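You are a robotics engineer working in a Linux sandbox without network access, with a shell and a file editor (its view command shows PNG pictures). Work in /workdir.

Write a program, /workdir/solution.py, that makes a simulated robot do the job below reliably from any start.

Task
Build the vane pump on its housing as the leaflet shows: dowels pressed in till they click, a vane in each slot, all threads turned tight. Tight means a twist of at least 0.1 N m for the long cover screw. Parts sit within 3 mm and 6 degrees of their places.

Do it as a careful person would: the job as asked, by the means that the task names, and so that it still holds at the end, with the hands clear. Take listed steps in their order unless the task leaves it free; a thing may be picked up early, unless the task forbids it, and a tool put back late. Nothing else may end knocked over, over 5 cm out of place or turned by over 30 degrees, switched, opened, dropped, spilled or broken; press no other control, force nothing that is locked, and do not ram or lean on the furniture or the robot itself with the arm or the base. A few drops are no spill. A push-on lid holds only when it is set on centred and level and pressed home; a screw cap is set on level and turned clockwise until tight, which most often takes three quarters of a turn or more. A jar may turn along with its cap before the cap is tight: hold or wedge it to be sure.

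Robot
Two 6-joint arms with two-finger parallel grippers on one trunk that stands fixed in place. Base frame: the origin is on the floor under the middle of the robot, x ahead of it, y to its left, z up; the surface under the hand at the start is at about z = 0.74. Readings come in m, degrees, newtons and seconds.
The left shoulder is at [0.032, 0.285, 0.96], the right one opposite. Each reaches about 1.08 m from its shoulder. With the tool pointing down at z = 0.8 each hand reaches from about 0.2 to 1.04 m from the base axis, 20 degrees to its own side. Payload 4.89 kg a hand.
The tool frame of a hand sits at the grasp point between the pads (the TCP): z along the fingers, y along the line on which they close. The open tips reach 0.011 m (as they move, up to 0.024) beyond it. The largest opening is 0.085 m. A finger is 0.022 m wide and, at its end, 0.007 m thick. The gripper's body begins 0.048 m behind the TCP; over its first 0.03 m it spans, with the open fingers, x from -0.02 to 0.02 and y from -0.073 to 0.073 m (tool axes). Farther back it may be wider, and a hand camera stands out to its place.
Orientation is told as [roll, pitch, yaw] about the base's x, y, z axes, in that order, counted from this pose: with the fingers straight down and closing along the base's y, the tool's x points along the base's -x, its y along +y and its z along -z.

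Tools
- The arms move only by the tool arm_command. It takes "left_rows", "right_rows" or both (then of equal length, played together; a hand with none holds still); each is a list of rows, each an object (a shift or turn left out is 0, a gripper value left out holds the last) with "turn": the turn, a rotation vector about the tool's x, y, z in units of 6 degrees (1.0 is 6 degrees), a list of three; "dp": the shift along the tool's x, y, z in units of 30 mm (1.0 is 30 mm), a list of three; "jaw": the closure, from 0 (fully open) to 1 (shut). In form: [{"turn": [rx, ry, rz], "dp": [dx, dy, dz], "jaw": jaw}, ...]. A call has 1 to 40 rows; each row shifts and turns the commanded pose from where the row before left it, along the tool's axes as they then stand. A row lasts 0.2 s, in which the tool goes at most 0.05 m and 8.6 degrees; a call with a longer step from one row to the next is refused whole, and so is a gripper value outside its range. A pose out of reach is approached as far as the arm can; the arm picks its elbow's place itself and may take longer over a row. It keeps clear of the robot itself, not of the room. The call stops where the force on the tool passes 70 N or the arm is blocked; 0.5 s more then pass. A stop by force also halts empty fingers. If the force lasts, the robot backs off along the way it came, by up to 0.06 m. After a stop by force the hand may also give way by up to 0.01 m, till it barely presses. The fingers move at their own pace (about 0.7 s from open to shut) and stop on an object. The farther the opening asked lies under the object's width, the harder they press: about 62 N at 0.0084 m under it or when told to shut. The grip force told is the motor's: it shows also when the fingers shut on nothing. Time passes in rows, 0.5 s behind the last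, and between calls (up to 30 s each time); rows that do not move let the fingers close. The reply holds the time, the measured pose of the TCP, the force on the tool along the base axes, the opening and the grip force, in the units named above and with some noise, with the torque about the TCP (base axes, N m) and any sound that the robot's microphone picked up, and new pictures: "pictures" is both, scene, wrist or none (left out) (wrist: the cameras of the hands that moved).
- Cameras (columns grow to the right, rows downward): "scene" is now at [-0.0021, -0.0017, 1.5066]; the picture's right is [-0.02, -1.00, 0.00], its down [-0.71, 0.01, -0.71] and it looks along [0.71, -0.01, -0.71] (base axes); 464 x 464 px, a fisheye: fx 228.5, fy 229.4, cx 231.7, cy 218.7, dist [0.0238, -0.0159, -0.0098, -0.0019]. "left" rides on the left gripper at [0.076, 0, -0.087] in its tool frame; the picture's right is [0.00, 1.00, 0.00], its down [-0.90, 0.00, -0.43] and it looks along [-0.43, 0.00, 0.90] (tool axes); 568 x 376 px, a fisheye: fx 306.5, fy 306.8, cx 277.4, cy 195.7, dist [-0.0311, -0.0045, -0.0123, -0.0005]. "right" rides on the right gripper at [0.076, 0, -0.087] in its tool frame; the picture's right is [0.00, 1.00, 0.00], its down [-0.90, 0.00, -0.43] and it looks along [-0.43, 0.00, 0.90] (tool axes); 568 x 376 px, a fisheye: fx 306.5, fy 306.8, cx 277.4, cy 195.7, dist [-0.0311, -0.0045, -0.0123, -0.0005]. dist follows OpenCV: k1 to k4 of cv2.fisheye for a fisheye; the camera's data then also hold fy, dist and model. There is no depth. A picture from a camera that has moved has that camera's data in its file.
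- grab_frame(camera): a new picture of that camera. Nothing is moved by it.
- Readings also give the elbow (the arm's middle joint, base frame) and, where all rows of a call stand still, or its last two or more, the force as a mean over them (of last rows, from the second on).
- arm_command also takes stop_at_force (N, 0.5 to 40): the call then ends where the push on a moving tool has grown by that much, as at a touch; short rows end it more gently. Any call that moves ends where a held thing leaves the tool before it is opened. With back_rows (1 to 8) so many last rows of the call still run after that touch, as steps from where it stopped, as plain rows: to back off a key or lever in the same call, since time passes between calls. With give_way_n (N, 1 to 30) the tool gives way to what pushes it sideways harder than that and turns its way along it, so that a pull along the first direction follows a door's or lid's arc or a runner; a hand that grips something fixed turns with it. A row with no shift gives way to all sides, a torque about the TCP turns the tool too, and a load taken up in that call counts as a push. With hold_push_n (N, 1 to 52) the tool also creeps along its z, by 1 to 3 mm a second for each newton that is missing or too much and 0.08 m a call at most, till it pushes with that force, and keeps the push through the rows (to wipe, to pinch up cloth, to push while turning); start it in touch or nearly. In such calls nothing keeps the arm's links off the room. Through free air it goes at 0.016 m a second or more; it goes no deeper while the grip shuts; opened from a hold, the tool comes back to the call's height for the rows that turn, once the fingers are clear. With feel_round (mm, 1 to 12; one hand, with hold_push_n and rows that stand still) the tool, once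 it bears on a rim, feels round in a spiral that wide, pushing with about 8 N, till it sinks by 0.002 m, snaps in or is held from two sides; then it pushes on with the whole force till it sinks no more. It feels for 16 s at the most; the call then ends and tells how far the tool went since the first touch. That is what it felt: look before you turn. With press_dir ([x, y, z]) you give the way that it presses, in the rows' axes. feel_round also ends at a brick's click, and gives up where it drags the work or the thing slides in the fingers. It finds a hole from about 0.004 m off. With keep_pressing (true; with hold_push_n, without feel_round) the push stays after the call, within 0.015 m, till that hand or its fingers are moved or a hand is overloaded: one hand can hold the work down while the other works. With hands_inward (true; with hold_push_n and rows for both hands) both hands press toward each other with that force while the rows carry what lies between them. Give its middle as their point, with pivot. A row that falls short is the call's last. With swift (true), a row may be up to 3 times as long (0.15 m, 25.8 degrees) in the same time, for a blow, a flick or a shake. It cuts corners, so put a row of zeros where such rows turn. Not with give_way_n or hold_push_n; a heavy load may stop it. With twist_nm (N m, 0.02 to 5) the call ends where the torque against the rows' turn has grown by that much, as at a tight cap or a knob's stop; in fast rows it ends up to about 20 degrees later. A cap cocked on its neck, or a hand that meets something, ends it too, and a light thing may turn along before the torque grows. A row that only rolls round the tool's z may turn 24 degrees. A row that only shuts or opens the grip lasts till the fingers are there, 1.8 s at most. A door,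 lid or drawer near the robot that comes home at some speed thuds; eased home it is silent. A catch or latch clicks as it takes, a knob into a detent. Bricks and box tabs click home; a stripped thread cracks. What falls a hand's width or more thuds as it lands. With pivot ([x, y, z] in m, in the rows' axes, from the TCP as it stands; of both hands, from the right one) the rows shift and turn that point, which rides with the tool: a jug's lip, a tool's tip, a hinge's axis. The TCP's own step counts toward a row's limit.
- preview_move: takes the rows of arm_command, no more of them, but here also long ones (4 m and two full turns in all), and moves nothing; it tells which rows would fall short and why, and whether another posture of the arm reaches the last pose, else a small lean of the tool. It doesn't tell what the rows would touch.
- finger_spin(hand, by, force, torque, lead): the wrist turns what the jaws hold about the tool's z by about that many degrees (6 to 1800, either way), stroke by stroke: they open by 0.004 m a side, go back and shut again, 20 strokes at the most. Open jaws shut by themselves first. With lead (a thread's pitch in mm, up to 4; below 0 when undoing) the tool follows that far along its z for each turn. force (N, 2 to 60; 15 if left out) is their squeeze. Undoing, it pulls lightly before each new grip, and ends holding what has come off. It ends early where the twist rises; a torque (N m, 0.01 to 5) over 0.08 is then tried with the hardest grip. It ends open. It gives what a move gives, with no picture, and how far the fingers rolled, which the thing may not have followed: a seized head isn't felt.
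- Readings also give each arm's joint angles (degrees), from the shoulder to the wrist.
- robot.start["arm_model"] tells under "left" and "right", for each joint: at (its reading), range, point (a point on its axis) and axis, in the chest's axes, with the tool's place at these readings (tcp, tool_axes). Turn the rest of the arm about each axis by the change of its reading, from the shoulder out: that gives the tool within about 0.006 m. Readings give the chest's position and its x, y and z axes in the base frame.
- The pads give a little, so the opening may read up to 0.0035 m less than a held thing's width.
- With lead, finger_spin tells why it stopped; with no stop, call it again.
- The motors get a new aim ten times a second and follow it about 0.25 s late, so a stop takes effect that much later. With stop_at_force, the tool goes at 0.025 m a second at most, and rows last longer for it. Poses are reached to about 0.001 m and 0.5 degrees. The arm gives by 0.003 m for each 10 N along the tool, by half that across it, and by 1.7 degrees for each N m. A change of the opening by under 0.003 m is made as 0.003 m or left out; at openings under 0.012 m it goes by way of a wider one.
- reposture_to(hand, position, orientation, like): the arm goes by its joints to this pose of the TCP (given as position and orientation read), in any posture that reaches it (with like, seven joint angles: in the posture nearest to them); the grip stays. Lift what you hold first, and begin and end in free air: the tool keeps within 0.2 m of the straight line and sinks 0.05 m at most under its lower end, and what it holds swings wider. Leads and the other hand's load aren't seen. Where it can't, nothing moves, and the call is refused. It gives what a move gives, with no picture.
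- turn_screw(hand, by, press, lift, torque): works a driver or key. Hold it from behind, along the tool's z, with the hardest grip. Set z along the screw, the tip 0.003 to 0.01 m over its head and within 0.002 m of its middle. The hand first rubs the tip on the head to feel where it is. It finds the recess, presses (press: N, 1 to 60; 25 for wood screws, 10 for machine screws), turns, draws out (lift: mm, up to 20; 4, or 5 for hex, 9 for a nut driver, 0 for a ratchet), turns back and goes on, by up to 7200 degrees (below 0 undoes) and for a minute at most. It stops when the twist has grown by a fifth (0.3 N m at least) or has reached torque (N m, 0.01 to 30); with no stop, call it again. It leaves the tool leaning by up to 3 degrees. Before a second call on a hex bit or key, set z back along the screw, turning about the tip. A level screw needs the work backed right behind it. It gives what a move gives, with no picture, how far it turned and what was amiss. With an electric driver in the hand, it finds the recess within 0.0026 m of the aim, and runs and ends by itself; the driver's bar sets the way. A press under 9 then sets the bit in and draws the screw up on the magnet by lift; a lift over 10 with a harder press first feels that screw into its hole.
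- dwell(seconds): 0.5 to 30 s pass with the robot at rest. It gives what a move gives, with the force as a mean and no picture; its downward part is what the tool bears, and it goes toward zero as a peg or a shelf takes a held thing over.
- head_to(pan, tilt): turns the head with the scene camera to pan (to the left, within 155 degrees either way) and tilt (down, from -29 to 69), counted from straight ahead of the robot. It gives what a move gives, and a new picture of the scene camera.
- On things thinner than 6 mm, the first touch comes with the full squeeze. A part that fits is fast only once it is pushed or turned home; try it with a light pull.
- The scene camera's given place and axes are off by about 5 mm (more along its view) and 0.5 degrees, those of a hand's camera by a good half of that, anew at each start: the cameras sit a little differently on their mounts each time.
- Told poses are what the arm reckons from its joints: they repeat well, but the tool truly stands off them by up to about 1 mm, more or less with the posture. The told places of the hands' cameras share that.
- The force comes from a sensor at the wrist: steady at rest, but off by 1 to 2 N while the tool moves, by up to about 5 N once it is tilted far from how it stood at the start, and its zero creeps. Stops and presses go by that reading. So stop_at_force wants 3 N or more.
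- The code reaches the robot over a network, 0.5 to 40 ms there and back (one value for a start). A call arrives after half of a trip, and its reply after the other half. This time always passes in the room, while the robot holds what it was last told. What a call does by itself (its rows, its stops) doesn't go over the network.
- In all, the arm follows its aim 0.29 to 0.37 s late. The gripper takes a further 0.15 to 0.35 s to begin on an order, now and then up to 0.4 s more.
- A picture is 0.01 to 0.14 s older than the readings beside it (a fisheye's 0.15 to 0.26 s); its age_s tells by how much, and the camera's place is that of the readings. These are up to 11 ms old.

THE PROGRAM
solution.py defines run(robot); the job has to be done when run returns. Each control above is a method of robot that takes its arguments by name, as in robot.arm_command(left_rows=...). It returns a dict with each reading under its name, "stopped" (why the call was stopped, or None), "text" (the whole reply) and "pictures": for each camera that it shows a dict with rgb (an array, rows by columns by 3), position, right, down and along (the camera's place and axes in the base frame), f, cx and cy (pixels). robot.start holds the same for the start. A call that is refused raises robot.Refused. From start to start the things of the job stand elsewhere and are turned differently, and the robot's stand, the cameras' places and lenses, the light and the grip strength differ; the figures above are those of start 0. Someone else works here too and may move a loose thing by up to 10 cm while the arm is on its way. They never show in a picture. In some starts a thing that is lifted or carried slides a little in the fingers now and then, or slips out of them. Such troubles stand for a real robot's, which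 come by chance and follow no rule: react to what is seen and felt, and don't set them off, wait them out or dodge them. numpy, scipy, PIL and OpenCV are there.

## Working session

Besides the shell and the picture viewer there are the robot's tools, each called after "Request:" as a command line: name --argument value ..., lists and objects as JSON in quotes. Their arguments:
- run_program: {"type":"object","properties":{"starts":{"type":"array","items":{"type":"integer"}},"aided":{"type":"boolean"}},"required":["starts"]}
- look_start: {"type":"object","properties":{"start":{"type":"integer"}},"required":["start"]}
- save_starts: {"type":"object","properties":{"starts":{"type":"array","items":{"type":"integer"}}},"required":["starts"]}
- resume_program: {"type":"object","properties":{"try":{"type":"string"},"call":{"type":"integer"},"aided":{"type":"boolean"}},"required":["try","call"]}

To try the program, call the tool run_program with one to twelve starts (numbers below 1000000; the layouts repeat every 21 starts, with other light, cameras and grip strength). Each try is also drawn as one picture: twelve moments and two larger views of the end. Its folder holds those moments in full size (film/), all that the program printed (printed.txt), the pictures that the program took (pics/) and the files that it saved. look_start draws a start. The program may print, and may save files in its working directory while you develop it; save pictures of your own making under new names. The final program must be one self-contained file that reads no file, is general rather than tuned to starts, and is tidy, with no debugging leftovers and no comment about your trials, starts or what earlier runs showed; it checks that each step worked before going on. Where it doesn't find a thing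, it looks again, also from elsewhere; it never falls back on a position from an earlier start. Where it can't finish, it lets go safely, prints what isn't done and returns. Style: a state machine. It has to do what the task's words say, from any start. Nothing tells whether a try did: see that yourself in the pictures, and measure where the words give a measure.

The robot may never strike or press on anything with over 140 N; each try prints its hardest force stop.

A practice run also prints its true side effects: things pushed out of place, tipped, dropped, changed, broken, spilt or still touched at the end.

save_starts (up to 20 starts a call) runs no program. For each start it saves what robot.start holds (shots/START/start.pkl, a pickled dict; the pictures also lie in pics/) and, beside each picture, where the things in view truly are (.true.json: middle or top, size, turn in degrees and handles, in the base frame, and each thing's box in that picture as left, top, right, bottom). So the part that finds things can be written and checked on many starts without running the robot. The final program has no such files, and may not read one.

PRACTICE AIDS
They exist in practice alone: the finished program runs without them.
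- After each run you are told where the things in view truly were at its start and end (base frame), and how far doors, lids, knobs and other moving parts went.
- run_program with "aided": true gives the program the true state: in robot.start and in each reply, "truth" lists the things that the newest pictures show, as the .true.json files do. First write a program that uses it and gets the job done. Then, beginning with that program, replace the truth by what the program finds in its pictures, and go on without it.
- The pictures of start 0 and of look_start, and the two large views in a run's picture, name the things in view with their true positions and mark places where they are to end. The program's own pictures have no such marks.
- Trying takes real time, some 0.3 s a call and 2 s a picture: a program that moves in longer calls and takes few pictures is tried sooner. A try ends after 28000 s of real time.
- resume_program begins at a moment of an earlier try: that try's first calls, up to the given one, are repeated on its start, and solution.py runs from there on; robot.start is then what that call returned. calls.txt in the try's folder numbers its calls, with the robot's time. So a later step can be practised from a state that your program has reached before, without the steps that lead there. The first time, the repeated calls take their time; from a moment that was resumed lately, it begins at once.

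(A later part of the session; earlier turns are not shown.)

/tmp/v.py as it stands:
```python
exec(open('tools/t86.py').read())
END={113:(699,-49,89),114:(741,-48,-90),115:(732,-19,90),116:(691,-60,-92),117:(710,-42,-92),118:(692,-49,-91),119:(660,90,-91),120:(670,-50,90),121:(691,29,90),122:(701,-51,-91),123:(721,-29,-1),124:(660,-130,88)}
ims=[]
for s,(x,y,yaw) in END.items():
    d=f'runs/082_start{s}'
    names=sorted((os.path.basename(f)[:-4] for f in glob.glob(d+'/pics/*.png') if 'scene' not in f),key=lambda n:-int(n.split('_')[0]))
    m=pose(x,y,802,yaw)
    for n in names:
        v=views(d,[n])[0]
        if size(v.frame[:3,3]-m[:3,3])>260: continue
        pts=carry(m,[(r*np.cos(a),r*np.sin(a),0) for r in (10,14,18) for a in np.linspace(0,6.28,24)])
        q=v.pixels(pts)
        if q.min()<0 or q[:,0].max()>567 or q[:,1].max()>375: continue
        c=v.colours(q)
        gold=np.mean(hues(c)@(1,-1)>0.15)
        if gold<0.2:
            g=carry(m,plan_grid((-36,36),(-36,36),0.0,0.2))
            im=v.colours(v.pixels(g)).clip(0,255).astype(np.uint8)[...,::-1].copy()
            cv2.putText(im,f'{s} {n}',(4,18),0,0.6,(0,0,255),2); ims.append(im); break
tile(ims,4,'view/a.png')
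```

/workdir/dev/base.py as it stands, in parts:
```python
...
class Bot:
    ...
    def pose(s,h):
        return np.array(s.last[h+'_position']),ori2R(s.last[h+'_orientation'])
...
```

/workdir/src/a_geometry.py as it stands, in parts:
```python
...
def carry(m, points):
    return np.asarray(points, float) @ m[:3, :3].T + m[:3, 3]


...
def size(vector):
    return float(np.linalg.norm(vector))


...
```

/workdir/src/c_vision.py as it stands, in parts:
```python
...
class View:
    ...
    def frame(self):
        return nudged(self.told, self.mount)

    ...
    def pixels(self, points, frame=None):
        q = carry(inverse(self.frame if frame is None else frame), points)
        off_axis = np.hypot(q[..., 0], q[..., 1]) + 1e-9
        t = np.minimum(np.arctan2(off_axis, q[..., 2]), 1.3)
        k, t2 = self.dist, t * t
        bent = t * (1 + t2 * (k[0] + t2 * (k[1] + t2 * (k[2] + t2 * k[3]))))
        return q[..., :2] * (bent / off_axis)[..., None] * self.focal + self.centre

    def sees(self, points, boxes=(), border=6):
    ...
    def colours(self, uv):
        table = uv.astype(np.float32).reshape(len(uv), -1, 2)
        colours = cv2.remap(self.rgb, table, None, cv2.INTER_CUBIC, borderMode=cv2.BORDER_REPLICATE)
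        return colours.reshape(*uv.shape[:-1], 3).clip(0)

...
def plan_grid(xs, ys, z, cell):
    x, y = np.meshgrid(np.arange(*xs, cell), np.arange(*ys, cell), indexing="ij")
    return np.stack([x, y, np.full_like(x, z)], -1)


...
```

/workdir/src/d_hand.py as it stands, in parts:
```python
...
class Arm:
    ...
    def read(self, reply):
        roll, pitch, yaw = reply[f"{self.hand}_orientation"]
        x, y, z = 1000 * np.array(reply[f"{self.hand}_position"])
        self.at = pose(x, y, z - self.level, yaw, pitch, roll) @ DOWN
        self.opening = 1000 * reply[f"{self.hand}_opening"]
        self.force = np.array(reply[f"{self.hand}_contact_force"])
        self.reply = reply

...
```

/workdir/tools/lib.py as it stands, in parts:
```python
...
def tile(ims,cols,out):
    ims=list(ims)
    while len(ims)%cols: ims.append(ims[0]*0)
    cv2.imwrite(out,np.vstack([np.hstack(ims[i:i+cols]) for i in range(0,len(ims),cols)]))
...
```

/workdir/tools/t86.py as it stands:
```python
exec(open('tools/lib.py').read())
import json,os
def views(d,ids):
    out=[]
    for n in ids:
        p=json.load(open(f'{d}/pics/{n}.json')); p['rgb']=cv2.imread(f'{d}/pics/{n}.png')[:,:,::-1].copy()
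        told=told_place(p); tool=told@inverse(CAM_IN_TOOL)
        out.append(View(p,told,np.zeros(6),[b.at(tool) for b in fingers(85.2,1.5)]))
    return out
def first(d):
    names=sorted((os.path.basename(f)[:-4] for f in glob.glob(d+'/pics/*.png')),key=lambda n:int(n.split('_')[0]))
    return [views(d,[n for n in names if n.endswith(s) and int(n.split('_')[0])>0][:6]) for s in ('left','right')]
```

View /workdir/view/a.png

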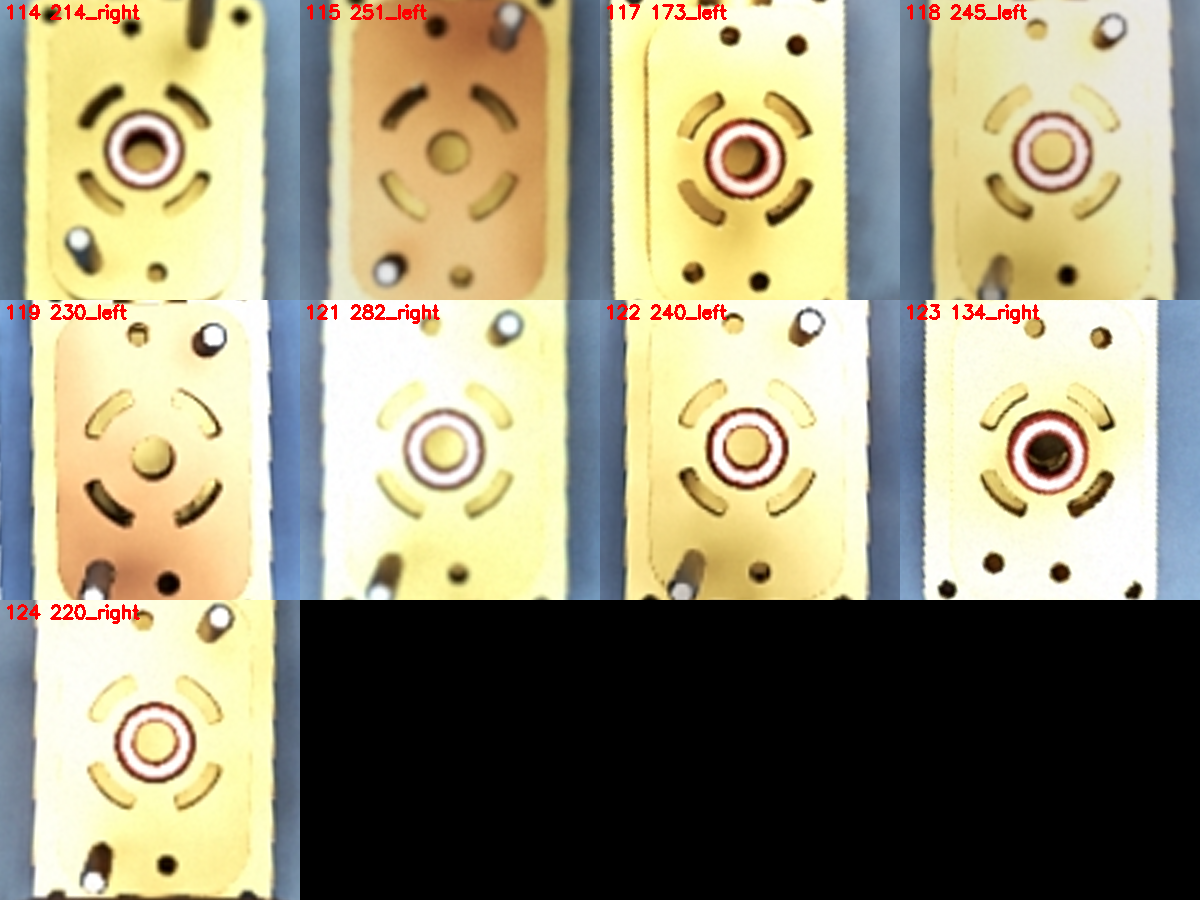

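```bash
cd /workdir; python - <<'E' 2>&1 | tail -3 | cut -c1-200
s=open('/tmp/v.py').read().split('ims=[]')[0]; exec(s)
ims=[]
for s in (113,115,119,120):
    x,y,yaw=END[s]; d=f'runs/082_start{s}'
    names=sorted((os.path.basename(f)[:-4] for f in glob.glob(d+'/pics/*.png') if 'scene' not in f),key=lambda n:-int(n.split('_')[0]))
    m=pose(x,y,774,yaw); row=[]
    for n in names:
        if int(n.split('_')[0])>290: continue
        v=views(d,[n])[0]
        if size(v.frame[:3,3]-m[:3,3])>230 or not v.sees(m[None,:3,3])[0]: continue
        g=carry(m,plan_grid((-45,45),(-45,45),0.0,0.5))
        im=v.colours(v.pixels(g)).clip(0,255).astype(np.uint8)[...,::-1].copy()
        cv2.putText(im,f'{s} {n}',(4,14),0,0.45,(0,0,255),1); row.append(im)
    row=row[:8]; ims+=row+[row[0]*0]*(8-len(row))
tile(ims,8,'view/a.png')
E
```

```text
(no output)
```

View /workdir/view/a.png

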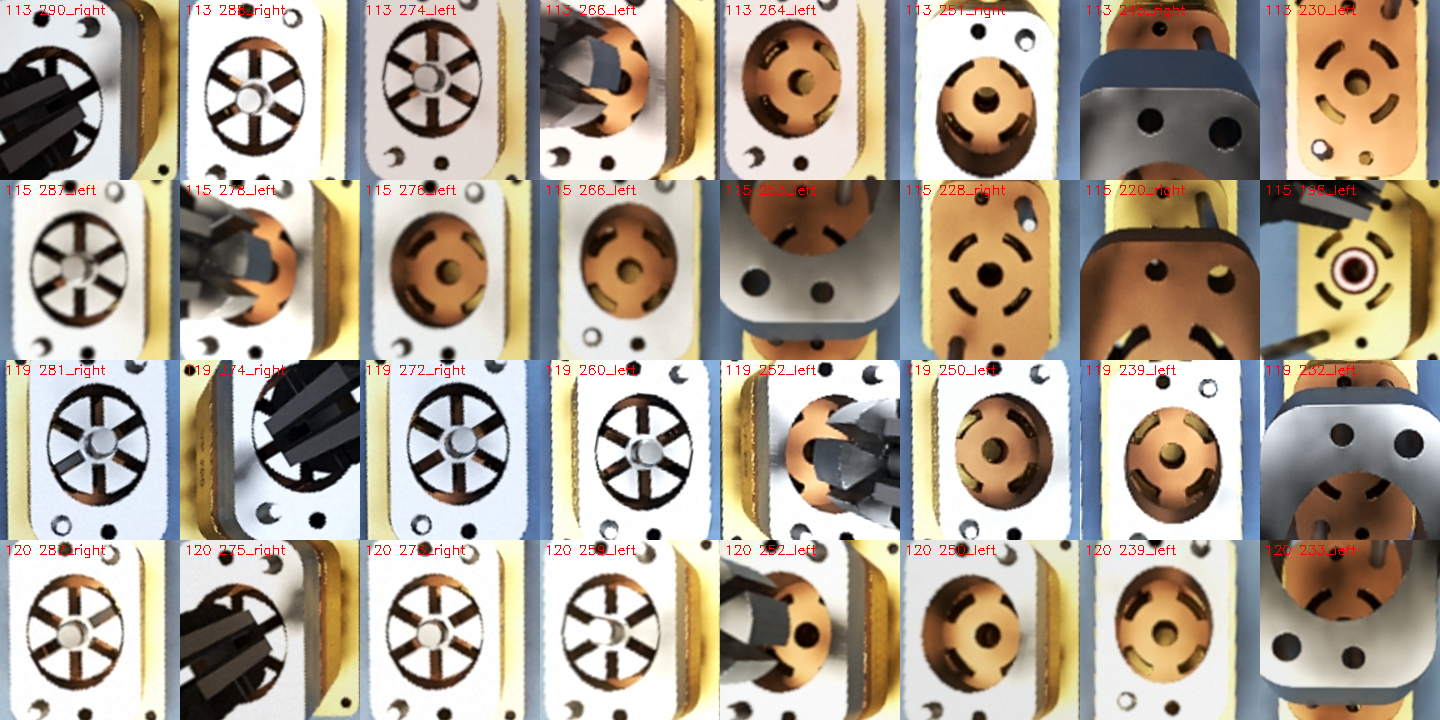

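```bash
cd /workdir; python - <<'E' 2>&1 | tail -3 | cut -c1-200
s=open('/tmp/v.py').read().split('ims=[]')[0]; exec(s)
ims=[]
for s in (113,119,120):
    x,y,yaw=END[s]; d=f'runs/082_start{s}'
    names=sorted((os.path.basename(f)[:-4] for f in glob.glob(d+'/pics/*.png') if 'scene' not in f),key=lambda n:-int(n.split('_')[0]))
    m=pose(x,y,774,yaw); row=[]
    for n in names:
        if int(n.split('_')[0])>212: continue
        v=views(d,[n])[0]
        if size(v.frame[:3,3]-m[:3,3])>260 or not v.sees(m[None,:3,3])[0]: continue
        g=carry(m,plan_grid((-45,45),(-45,45),0.0,0.5))
        im=v.colours(v.pixels(g)).clip(0,255).astype(np.uint8)[...,::-1].copy()
        cv2.putText(im,f'{s} {n}',(4,14),0,0.45,(0,0,255),1); row.append(im)
    row=row[:5]; ims+=row+[row[0]*0]*(5-len(row))
tile(ims,5,'view/a.png')
E
```

```text
(no output)
```

View /workdir/view/a.png

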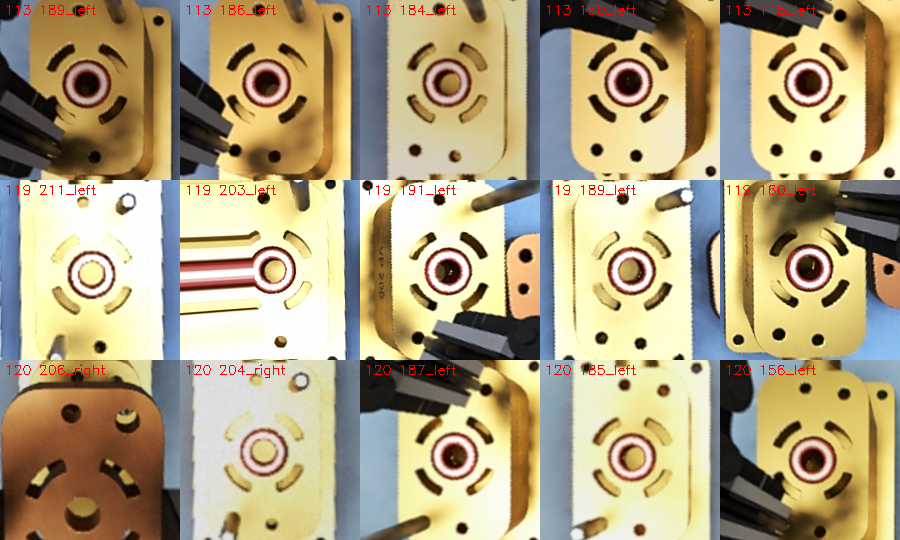

